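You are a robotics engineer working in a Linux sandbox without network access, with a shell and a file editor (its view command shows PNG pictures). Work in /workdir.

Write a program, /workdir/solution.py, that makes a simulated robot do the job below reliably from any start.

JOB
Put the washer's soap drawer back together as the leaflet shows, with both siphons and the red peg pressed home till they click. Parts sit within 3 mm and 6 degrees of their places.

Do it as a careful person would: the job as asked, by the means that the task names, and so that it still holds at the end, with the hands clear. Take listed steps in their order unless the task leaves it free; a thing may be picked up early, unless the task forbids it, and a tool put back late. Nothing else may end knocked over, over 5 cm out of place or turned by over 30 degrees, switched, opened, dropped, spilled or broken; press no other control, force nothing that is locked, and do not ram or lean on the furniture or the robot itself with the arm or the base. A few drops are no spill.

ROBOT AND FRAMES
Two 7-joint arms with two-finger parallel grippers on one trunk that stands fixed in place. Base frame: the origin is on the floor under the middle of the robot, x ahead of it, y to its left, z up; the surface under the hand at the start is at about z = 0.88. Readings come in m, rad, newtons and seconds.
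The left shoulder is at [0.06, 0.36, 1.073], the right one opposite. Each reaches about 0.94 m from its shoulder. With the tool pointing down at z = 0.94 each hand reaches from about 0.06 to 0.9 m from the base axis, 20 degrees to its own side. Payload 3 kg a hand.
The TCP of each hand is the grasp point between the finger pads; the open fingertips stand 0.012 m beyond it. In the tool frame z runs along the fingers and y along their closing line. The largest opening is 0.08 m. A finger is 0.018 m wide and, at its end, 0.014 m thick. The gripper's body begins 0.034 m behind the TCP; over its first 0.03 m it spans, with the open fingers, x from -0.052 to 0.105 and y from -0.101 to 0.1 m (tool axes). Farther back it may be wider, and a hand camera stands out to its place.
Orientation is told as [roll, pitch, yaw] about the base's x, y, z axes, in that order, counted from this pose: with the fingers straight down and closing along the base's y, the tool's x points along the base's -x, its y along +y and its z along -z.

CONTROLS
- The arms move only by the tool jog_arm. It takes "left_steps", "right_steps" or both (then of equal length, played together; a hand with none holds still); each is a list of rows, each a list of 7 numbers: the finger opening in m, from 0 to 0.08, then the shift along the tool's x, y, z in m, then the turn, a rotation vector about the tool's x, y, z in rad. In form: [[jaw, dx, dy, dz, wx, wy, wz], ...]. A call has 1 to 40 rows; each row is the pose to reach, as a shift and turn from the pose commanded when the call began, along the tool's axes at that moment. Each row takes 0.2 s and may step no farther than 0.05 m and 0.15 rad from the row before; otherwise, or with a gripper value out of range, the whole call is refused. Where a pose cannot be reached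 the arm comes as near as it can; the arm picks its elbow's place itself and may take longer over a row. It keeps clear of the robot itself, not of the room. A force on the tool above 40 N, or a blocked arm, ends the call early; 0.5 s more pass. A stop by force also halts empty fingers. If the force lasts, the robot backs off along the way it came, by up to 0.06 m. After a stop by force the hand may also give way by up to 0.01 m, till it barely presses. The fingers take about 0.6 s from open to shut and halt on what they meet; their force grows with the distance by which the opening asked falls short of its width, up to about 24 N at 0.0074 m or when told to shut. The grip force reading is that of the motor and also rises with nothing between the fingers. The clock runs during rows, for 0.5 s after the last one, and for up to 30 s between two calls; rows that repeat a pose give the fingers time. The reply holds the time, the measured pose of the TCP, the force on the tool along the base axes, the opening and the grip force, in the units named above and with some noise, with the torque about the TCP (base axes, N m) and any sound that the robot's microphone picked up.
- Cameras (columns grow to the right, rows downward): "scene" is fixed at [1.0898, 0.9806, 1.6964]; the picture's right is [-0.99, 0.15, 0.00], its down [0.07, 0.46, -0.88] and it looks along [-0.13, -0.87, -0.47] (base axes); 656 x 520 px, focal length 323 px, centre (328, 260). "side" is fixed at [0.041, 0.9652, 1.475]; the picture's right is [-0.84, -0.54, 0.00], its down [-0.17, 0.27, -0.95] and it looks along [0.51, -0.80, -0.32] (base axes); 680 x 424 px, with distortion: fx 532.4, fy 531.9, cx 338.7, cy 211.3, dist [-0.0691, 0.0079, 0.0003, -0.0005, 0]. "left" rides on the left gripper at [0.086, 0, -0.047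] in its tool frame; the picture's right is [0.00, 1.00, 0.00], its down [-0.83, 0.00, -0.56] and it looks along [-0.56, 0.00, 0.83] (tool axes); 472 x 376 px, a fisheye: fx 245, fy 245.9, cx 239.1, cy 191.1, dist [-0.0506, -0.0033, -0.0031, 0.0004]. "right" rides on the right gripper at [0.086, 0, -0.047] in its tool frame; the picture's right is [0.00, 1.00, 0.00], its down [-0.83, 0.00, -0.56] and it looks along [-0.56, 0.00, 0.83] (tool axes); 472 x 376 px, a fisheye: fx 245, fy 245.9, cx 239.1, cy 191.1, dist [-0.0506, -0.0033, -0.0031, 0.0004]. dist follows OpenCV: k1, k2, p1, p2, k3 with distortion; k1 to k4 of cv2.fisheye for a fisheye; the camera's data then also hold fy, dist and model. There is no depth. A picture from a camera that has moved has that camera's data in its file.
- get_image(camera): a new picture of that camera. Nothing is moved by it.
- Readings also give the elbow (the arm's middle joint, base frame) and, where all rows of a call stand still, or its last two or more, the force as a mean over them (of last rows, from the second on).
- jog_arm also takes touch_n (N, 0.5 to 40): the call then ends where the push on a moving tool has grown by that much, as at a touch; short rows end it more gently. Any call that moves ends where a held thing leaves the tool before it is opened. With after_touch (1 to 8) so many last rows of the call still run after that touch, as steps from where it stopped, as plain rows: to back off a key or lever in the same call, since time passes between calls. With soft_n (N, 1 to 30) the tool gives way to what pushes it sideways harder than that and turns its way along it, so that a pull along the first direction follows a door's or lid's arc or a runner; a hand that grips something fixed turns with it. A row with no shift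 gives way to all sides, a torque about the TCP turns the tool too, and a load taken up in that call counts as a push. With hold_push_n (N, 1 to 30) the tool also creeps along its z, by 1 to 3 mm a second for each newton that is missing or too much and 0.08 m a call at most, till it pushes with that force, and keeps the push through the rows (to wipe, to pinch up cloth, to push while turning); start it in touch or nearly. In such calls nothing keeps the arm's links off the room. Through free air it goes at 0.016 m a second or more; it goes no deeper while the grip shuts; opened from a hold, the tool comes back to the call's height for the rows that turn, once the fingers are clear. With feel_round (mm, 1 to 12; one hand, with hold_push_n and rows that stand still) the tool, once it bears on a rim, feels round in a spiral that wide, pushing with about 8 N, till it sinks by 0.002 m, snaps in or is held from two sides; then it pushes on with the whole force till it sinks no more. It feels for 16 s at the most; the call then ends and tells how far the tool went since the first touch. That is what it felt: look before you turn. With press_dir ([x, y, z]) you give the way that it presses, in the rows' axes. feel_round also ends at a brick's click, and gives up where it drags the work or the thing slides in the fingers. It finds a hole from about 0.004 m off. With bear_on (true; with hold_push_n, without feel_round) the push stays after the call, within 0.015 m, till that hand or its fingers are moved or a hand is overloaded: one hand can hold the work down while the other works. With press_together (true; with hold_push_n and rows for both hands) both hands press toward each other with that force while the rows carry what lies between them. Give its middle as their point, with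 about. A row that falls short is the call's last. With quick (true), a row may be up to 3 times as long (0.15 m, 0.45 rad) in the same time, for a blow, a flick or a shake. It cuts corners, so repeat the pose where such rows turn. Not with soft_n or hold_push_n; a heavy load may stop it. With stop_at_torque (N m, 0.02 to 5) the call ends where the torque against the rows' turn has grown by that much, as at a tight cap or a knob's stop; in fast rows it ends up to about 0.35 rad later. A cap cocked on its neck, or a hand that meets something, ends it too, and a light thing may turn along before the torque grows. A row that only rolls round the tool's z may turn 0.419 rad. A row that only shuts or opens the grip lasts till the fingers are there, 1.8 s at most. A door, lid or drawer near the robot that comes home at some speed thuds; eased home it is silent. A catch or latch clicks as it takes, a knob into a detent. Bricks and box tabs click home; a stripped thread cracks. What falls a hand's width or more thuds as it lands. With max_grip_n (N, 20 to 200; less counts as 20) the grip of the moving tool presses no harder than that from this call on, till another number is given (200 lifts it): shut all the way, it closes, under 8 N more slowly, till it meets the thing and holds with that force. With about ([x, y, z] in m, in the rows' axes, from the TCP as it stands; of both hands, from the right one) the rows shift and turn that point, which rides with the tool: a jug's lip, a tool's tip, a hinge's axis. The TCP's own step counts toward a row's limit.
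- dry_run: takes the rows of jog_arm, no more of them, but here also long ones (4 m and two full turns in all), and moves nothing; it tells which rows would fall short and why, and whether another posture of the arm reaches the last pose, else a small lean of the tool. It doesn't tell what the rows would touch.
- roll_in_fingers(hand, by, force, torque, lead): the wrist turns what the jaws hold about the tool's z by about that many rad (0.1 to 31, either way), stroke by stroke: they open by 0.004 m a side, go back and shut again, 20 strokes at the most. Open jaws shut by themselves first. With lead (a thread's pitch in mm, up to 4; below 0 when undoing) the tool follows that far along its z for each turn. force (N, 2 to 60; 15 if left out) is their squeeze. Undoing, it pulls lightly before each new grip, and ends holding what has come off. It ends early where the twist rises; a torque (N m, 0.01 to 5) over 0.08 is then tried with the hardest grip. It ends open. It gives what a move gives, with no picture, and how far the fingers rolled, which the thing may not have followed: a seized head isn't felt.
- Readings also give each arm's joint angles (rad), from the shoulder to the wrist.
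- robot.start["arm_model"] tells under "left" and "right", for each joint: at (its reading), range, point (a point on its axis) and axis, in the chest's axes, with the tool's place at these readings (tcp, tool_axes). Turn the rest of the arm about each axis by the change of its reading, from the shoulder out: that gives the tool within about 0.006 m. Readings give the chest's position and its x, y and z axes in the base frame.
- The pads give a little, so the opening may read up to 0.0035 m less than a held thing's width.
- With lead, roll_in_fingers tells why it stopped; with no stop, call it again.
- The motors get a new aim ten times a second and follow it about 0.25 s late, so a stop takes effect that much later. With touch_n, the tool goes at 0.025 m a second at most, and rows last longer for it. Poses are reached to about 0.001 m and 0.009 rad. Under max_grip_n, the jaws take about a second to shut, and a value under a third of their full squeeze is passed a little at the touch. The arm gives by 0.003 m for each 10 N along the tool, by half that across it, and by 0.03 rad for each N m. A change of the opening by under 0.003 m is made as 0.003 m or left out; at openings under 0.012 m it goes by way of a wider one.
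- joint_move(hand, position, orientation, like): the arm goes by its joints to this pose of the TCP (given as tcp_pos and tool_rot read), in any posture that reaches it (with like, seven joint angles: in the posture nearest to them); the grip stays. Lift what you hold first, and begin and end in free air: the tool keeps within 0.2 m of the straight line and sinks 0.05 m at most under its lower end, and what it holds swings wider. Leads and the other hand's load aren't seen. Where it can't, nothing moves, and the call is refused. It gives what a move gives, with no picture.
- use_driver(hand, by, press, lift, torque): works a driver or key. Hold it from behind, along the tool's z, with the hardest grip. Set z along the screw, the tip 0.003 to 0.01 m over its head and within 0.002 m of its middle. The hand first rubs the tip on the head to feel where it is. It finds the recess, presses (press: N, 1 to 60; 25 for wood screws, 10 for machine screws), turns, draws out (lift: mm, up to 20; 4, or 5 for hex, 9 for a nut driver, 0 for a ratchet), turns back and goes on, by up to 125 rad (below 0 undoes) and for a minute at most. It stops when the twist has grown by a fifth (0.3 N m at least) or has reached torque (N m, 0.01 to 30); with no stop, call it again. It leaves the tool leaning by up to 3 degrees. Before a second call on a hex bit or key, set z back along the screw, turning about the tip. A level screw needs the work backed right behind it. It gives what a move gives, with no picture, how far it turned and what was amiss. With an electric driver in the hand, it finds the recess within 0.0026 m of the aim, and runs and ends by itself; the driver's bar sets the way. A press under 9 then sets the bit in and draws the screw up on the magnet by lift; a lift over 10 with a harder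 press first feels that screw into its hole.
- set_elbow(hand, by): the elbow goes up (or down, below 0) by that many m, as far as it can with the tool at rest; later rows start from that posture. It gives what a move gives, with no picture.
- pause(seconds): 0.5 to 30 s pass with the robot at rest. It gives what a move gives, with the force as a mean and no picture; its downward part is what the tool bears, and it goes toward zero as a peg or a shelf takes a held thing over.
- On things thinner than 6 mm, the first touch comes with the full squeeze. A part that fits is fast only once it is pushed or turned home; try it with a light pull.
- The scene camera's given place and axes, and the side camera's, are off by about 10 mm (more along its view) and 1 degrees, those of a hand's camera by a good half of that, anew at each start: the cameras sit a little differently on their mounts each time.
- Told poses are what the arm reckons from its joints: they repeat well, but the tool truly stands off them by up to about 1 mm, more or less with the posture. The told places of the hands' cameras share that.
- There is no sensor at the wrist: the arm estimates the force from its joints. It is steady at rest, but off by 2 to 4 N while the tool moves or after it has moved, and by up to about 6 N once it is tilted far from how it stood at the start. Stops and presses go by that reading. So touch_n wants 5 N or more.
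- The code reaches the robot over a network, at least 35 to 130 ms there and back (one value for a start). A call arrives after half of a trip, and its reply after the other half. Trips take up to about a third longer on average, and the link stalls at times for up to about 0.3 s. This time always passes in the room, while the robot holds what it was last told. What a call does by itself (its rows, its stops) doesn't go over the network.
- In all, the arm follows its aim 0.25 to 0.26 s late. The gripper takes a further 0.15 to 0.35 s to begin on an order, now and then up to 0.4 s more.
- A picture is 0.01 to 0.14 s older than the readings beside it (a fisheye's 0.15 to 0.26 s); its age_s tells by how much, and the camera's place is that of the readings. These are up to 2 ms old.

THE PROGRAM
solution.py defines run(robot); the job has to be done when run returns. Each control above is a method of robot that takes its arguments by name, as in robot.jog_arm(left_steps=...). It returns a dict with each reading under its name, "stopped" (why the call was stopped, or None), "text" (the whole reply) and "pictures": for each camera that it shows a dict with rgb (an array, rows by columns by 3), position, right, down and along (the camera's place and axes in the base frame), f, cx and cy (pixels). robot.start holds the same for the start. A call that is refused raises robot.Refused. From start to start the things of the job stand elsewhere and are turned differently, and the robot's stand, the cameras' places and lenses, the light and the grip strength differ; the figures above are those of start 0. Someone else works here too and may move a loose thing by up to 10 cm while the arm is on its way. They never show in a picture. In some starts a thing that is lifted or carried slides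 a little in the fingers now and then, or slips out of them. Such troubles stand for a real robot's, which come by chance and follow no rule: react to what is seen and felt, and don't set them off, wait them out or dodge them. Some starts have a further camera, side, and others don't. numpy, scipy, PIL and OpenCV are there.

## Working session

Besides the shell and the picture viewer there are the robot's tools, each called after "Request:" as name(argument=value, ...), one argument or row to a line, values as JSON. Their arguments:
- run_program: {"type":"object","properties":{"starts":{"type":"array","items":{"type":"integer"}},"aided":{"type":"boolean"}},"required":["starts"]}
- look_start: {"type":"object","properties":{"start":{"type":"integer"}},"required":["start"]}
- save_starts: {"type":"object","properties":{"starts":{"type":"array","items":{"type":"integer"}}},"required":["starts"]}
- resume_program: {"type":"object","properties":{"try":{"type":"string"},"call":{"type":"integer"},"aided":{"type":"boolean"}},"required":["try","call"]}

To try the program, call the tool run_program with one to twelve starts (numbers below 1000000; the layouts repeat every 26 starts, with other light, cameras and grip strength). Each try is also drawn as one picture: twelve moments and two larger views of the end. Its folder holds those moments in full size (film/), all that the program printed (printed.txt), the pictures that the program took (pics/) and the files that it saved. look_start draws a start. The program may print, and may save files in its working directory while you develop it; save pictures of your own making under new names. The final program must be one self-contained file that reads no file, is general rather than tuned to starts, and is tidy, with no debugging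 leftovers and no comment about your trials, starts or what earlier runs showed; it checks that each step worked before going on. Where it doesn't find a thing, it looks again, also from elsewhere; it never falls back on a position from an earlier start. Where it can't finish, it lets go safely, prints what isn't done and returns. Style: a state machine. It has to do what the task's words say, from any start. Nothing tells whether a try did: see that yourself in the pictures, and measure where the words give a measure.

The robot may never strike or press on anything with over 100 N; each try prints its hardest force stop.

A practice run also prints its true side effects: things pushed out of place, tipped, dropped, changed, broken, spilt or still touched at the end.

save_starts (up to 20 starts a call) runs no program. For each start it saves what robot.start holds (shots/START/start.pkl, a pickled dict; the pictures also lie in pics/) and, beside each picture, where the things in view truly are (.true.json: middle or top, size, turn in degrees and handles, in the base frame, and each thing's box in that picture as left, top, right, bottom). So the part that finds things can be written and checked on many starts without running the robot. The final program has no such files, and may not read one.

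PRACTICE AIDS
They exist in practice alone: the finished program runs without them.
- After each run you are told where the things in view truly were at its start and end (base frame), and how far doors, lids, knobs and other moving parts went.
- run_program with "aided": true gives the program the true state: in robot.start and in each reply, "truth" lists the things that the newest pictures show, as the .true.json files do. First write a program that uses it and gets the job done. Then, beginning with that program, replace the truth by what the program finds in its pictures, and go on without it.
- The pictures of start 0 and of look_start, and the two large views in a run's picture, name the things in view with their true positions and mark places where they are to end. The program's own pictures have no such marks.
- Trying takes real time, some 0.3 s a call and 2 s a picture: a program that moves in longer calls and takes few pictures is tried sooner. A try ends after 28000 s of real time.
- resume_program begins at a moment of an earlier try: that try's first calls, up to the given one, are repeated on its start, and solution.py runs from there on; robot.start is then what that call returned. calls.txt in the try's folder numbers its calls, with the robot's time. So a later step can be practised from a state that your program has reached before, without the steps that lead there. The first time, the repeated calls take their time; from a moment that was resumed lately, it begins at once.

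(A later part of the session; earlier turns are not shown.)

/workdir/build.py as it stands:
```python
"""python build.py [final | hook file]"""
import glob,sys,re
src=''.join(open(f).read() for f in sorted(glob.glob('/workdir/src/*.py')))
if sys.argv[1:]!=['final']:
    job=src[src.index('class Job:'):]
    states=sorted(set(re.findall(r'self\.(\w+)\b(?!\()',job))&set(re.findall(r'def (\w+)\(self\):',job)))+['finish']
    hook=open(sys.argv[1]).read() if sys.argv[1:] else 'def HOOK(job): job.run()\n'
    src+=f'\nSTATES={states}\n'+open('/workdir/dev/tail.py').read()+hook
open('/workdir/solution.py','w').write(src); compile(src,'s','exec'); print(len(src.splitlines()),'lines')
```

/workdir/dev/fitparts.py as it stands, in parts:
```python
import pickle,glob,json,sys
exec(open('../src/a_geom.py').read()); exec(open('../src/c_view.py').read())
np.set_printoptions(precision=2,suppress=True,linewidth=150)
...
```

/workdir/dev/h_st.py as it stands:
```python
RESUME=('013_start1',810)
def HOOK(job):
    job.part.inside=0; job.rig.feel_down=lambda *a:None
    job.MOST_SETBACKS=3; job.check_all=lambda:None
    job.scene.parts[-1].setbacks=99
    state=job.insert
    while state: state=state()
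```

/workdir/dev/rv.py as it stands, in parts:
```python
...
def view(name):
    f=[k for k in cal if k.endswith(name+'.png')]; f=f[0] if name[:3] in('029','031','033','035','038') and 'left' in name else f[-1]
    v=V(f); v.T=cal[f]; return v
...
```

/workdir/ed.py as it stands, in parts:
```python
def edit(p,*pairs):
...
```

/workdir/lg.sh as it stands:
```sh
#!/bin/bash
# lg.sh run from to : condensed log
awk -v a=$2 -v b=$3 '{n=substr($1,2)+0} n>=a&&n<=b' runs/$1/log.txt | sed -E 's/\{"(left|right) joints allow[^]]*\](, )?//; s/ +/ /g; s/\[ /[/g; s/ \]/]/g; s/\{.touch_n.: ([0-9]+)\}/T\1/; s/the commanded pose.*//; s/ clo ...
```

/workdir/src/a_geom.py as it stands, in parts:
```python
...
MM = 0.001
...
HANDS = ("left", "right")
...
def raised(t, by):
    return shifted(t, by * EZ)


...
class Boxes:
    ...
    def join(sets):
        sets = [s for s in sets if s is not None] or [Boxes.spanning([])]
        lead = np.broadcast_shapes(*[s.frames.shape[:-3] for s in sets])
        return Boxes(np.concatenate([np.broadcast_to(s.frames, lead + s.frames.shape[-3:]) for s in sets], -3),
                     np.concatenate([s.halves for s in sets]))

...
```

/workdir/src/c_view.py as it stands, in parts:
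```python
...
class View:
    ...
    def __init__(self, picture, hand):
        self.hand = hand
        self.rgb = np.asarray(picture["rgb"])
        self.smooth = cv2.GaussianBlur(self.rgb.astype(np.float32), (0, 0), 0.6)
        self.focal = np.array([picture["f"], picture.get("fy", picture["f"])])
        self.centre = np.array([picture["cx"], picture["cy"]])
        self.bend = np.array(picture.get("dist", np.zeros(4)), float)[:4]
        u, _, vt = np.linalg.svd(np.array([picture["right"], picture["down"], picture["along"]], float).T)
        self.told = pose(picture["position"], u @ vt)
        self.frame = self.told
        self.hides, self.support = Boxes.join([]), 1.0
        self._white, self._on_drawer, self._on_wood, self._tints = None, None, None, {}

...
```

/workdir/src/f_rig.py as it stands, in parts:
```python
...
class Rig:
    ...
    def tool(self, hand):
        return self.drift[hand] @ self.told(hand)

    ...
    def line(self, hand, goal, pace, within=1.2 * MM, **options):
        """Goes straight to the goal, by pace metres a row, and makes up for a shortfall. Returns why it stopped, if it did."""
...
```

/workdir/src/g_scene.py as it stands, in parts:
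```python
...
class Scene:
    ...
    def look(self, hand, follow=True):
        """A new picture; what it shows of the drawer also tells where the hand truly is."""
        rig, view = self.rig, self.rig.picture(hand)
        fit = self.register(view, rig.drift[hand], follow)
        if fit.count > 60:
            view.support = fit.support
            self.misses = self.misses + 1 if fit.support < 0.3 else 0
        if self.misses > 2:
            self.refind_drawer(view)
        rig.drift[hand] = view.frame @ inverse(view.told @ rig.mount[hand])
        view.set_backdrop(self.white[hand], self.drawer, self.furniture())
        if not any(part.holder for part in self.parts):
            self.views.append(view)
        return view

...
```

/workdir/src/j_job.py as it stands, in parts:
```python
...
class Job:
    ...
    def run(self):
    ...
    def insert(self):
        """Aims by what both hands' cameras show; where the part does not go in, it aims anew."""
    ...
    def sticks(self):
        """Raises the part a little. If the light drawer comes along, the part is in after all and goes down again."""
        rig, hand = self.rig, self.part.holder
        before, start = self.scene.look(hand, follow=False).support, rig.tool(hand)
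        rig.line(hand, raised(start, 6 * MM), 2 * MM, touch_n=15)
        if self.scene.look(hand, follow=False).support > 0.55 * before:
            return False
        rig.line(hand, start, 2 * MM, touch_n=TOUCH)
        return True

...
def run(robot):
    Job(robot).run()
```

Request:
resume_program(
  try="013_start1",
  call=810,
  aided=true,
)

```text
start 1: the program ran to its end; ended at 1489 s after 35 calls; force stops 0; side effects: dd peg is still touched; picture: runs/016_start1/film.png
truly, at the start (base frame, m): divider middle [0.605, 0.21, 0.919], turned -90.0 degrees; divider middle [0.605, 0.15, 0.919], turned -90.0 degrees; liquid gate middle [0.685, 0.21, 0.919], turned -90.0 degrees; fluff sieve middle [0.685, 0.15, 0.919], turned -90.0 degrees; softener cover middle [0.765, -0.155, 0.902], turned -90.0 degrees; measuring beaker middle [0.659, -0.31, 0.916], turned -46.0 degrees; drawer front middle [0.746, -0.231, 0.921], turned 77.0 degrees; softener siphon middle [0.688, 0.295, 0.889], turned -46.0 degrees; bleach siphon middle [0.662, 0.124, 0.898], turned -124.0 degrees; release peg middle [0.77, 0.04, 0.906], turned -90.0 degrees; wringer top roller middle [0.68, 0.47, 1.079], turned to -0.0 degrees (shut 0.0, open 360.0); wringer crank middle [0.696, 0.47, 1.025], turned to 0.0 degrees (shut 0.0, open 360.0); crank washer crank middle [0.6, -0.41, 1.099], turned to -0.0 degrees (shut 0.0, open 360.0); dispenser body middle [0.655, -0.042, 0.912], turned -90.0 degrees; drawer board middle [0.68, -0.05, 0.891], turned -90.0 degrees
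truly, at the end (base frame, m): divider middle [0.685, -0.076, 0.948], turned -90.0 degrees; divider middle [0.623, -0.039, 0.963], turned -90.0 degrees; liquid gate middle [0.685, -0.02, 0.971], turned 90.0 degrees; fluff sieve middle [0.685, 0.035, 0.994], turned 90.0 degrees; softener cover middle [0.624, -0.015, 0.992], turned 90.0 degrees; measuring beaker middle [0.685, -0.11, 0.931], turned 163.0 degrees; drawer front middle [0.746, -0.231, 0.921], turned 77.0 degrees; softener siphon middle [0.624, 0.035, 0.983], turned -40.0 degrees; bleach siphon middle [0.623, -0.09, 0.932], turned -179.0 degrees; release peg middle [0.655, 0.077, 1.019], turned -125.0 degrees; dispenser body middle [0.654, -0.027, 0.956], turned -90.0 degrees; drawer board middle [0.68, -0.05, 0.891], turned -90.0 degrees; wringer crank middle [0.696, 0.47, 1.025], turned to 0.0 degrees (shut 0.0, open 360.0); wringer top roller middle [0.68, 0.47, 1.079], turned to -0.0 degrees (shut 0.0, open 360.0); drawer leaflet middle [0.938, -0.079, 1.023], turned -93.0 degrees
truly, parts that move: wringer top roller turns from 0 (shut) to 360 (open) degrees: -0 at the start, -0 to -0 on the way, -0 at the end; wringer crank turns from 0 (shut) to 360 (open) degrees: 0 at the start, 0 to 0 on the way, 0 at the end; crank washer crank turns from 0 (shut) to 360 (open) degrees: -0 at the start, -0 to -0 on the way, -0 at the end
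Traceback (most recent call last):
  File "solution.py", line 2281, in g
    t=time.process_time(); b=before(self,*a,**k) if before else None; r=f(self,*a,**k)
                                                                        ~^^^^^^^^^^^^^
  File "solution.py", line 1385, in look
    self.refind_drawer(view)
    ~~~~~~~~~~~~~~~~~~^^^^^^
  File "solution.py", line 1375, in refind_drawer
    raise Setback("the drawer is not where it was")
<run_path>.Setback: the drawer is not where it was
calls 845 pics 11 clock 1489 cpu 18 wall 112
```

```bash
cd /workdir && ./lg.sh 016_start1 810 850 "joint_move None"
```

```text
[810] resumed; pose mismatch [0.0006164414002968568, 0.00014142135623730373]
[810] STATE insert release peg
[810] watch_plans 32 l c3.1 lean35 t2
[813] look r n124 s0.94 drift [-1.1 -0.8 0.4] dr [-0.3 0.4 -0.3]
[815] look l n297 s0.96 drift [-1 0.3 0.4] dr [-0.3 0.4 -0.3]
[815] hold merit 1.92 2 shift [1.8 -0.7 0.4] [0.1 0.4 -0.1] bore 0 err [0.6 0 0.4] tilt 1/1
[816] jog r 7 [0 8.9 1 33] T8 F [-1.4 1.1 0.1] w17.1 g25 z83.2 
[818] look r n104 s0.85 drift [-1 -0.7 0.5] dr [-0.3 0.4 -0.3]
[820] look l n197 s0.87 drift [-0.8 0.3 0.2] dr [-0.3 0.4 -0.3]
[820] hold merit 1.89 2 shift [-0.5 0 -0.1] [0 0 0] bore 0 err [0.7 0.3 0.4] tilt 0/0
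[821] jog r 8 [0 4.9 0.2 17.5] T8 F [-1.4 0.4 0.7] w17.1 g26 z65.4 
[822] jog r 1 [0 1.3 -0.4 1.9] T8 F [-0.9 0.9 1.5] w17.1 g25 z63.3 
[823] jog r 1 [0 0 0.4 1.6] T8 F [-0.7 0.1 1.3] w17.1 g25 z61.8 
[824] jog r 7 [0 2.8 0 8.6] T8 F [-2.1 -1 7.7] w17.1 g26 z56.5 
[825] jog r 3 [0 1.2 -0.1 3.6] T8 F [-3.1 1.6 9.8] w17.1 g25 z54.4 
[827] look r n51 s0.73 drift [-1 -0.7 0.5] dr [-0.3 0.4 -0.3]
[828] jog r 3 [0 -1.7 0.1 -5.8] T15 F [-0.9 3.1 0.9] w17.1 g25 z54.4 
[829] jog r 3 [0 -1.6 0.1 -5.8] T15 F [-1.4 0.1 -0.8] w17.1 g25 z60.5 
[831] look r n53 s0.11 drift [-1 -0.7 0.5] dr [-0.3 0.4 -0.3]
[832] jog r 5 [0 -6.6 0.4 -21.9] T8 F [-2 -0.3 -2] w17.1 g25 z84.0 
[834] look r n88 s0.23 drift [-1 -0.7 0.5] dr [-0.3 0.4 -0.3]
[836] look l n199 s0.33 drift [-0.8 0.3 0.2] dr [-0.3 0.4 -0.3]
[836] hold merit 1.47 2 shift [-1.8 0.4 0.8] [0 11.3 0.1] bore 0 err [0.4 -0.1 0.1] tilt 11/1
[837] jog r 15 [0 -16.8 0.4 -57.6] T15 F [-1.1 1.1 0] w17.1 g25 z143.8 
[837] STATE hold release peg
[839] look r n136 s0.05 drift [-1.1 -0.7 0.5] dr [-0.3 0.4 -0.3]
[839] hold merit 1.44 1 shift [2.5 0.7 -0.5] [0 12.7 -0] bore 0 err [-0.6 -8.1 0.8] tilt 24/13
[839] watch_plans 45 l c2.8 lean67 t2
[843] look r n157 s0.18 drift [-1.1 -0.7 0.5] dr [-0.3 0.4 -0.3]
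[845] SETBACK the drawer is not where it was
[845] Traceback (most recent call last):
```

```bash
cd /workdir && cat > /tmp/e3.py <<'EOF'
import sys; sys.path.insert(0,'/workdir')
from ed import edit
edit('src/g_scene.py',
'''        if fit.count > 60:
            view.support = fit.support
''','''        view.support = fit.support if fit.count > 25 else np.nan
        if fit.count > 60:
''')
edit('src/c_view.py','''Boxes.join([]), 1.0
''','''Boxes.join([]), np.nan
''')
edit('src/j_job.py',
('        before, start = self.scene.look(hand, follow=False).support','            return False\n        rig.line(hand, start'),
'''        before = [self.scene.look(camera, follow=False) for camera in HANDS]
        start = rig.tool(hand)
        rig.line(hand, raised(start, 6 * MM), 2 * MM, touch_n=15)
        if not any(self.scene.look(view.hand, follow=False).support < 0.55 * view.support for view in before):
''')
EOF
python /tmp/e3.py; python build.py dev/h_st.py
```

```text
2355 lines
```

Request:
resume_program(
  try="013_start1",
  call=810,
  aided=true,
)

```text
start 1: the program ran to its end; ended at 1508 s after 49 calls; force stops 0; side effects: none; picture: runs/017_start1/film.png
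truly, at the start (base frame, m): divider middle [0.605, 0.21, 0.919], turned -90.0 degrees; divider middle [0.605, 0.15, 0.919], turned -90.0 degrees; liquid gate middle [0.685, 0.21, 0.919], turned -90.0 degrees; fluff sieve middle [0.685, 0.15, 0.919], turned -90.0 degrees; softener cover middle [0.765, -0.155, 0.902], turned -90.0 degrees; measuring beaker middle [0.659, -0.31, 0.916], turned -46.0 degrees; drawer front middle [0.746, -0.231, 0.921], turned 77.0 degrees; softener siphon middle [0.688, 0.295, 0.889], turned -46.0 degrees; bleach siphon middle [0.662, 0.124, 0.898], turned -124.0 degrees; release peg middle [0.77, 0.04, 0.906], turned -90.0 degrees; wringer top roller middle [0.68, 0.47, 1.079], turned to -0.0 degrees (shut 0.0, open 360.0); wringer crank middle [0.696, 0.47, 1.025], turned to 0.0 degrees (shut 0.0, open 360.0); crank washer crank middle [0.6, -0.41, 1.099], turned to -0.0 degrees (shut 0.0, open 360.0); dispenser body middle [0.655, -0.042, 0.912], turned -90.0 degrees; drawer board middle [0.68, -0.05, 0.891], turned -90.0 degrees
truly, at the end (base frame, m): divider middle [0.686, -0.09, 0.923], turned -90.0 degrees; divider middle [0.624, -0.05, 0.923], turned -90.0 degrees; liquid gate middle [0.686, -0.03, 0.923], turned 89.0 degrees; fluff sieve middle [0.687, 0.03, 0.923], turned 89.0 degrees; softener cover middle [0.626, 0.028, 0.94], turned 90.0 degrees; measuring beaker middle [0.686, -0.128, 0.92], turned 163.0 degrees; drawer front middle [0.746, -0.231, 0.921], turned 77.0 degrees; bleach siphon middle [0.624, -0.109, 0.913], turned -179.0 degrees; release peg middle [0.656, 0.075, 0.925], turned -122.0 degrees; dispenser body middle [0.655, -0.042, 0.912], turned -90.0 degrees; drawer board middle [0.68, -0.05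, 0.891], turned -90.0 degrees; drawer leaflet middle [0.938, -0.079, 1.023], turned -93.0 degrees; wringer top roller middle [0.68, 0.47, 1.079], turned to -0.0 degrees (shut 0.0, open 360.0); wringer crank middle [0.696, 0.47, 1.025], turned to 0.0 degrees (shut 0.0, open 360.0)
truly, parts that move: wringer top roller turns from 0 (shut) to 360 (open) degrees: -0 at the start, -0 to -0 on the way, -0 at the end; wringer crank turns from 0 (shut) to 360 (open) degrees: 0 at the start, 0 to 0 on the way, 0 at the end; crank washer crank turns from 0 (shut) to 360 (open) degrees: -0 at the start, -0 to -0 on the way, -0 at the end
calls 859 pics 9 clock 1508 cpu 9 wall 92
```

```bash
cd /workdir && ./lg.sh 017_start1 820 860 "joint_move None|look" | tail -22; cat > dev/h_short.py <<'EOF'
def HOOK(job):
    job.MOST_SETBACKS=6; job.run()
EOF
python build.py dev/h_short.py
```

```text
[837] jog r 3 [0 1.6 -0.1 5.6] T8 F [-0.9 -0.3 -0.5] w17.1 g26 z55.3 
[837] STATE release release peg
[838] jog r 1 [42 0 0 0] {'max_grip_n': 26} F [-0.5 0.8 0.9] w42.0 g0 z55.9 
[840] jog r 14 [42 0.2 0 -54.5] F [-0.3 1.5 0.2] w42.0 g0 z107.6 
[841] jog r 1 [0 0 0 0] {'max_grip_n': 26} F [-0.6 0.8 0.4] w0.0 g7 z107.8 
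[842] STATE press release peg
[842] press_plans 135 r c0.1 lean0 t1
[847] jog r 15 [0 -0.1 0.2 44.4] T8 F [-1 -0.2 0.3] w0.0 g6 z76.1 
[848] jog r 5 [0 0 0 5] F [-0.4 0.5 0.3] w0.0 g7 z71.2 
[849] jog r 5 [0 0 0 5] F [-1.2 -0.2 7.8] w0.0 g7 z71.0 
[850] jog r 5 [0 0 0 5] F [-2.2 -2.1 14.8] w0.0 g7 z70.0 
[851] jog r 4 [0 0 0 4] F [-2.5 -3 19] w0.0 g7 z69.4 
[852] jog r 3 [0 0 0 3] F [-2.9 -2.9 18.4] w0.0 g7 z65.4 {'heard': 'snap'}
[853] jog r 3 [0 0 0 3] F [-4.4 -3.7 22.4] w0.0 g7 z65.3 
[854] jog r 2 [0 0 0 2] F [-5.5 -4.6 25.3] w0.0 g7 z65.2 
[855] jog r 1 [0 0 0 1] F [-6 -5.3 27] w0.0 g7 z65.2 
[856] jog r 1 [0 0 0 1] F [-6.5 -5.8 28.9] w0.0 g6 z65.2 
[857] jog r 1 [0 0 0 1] F [-7.2 -6.2 30.1] w0.0 g7 z65.1 
[858] jog r 10 [0 0.3 0.2 -55.3] F [0.2 0.5 0.3] w0.0 g7 z101.7 
[859] jog r 4 [0 0.3 -0.1 -18.7] F [-1 1.2 -0.1] w0.0 g6 z120.6 
[859] STATE verify release peg
[859] STATE choose release peg
2350 lines
```

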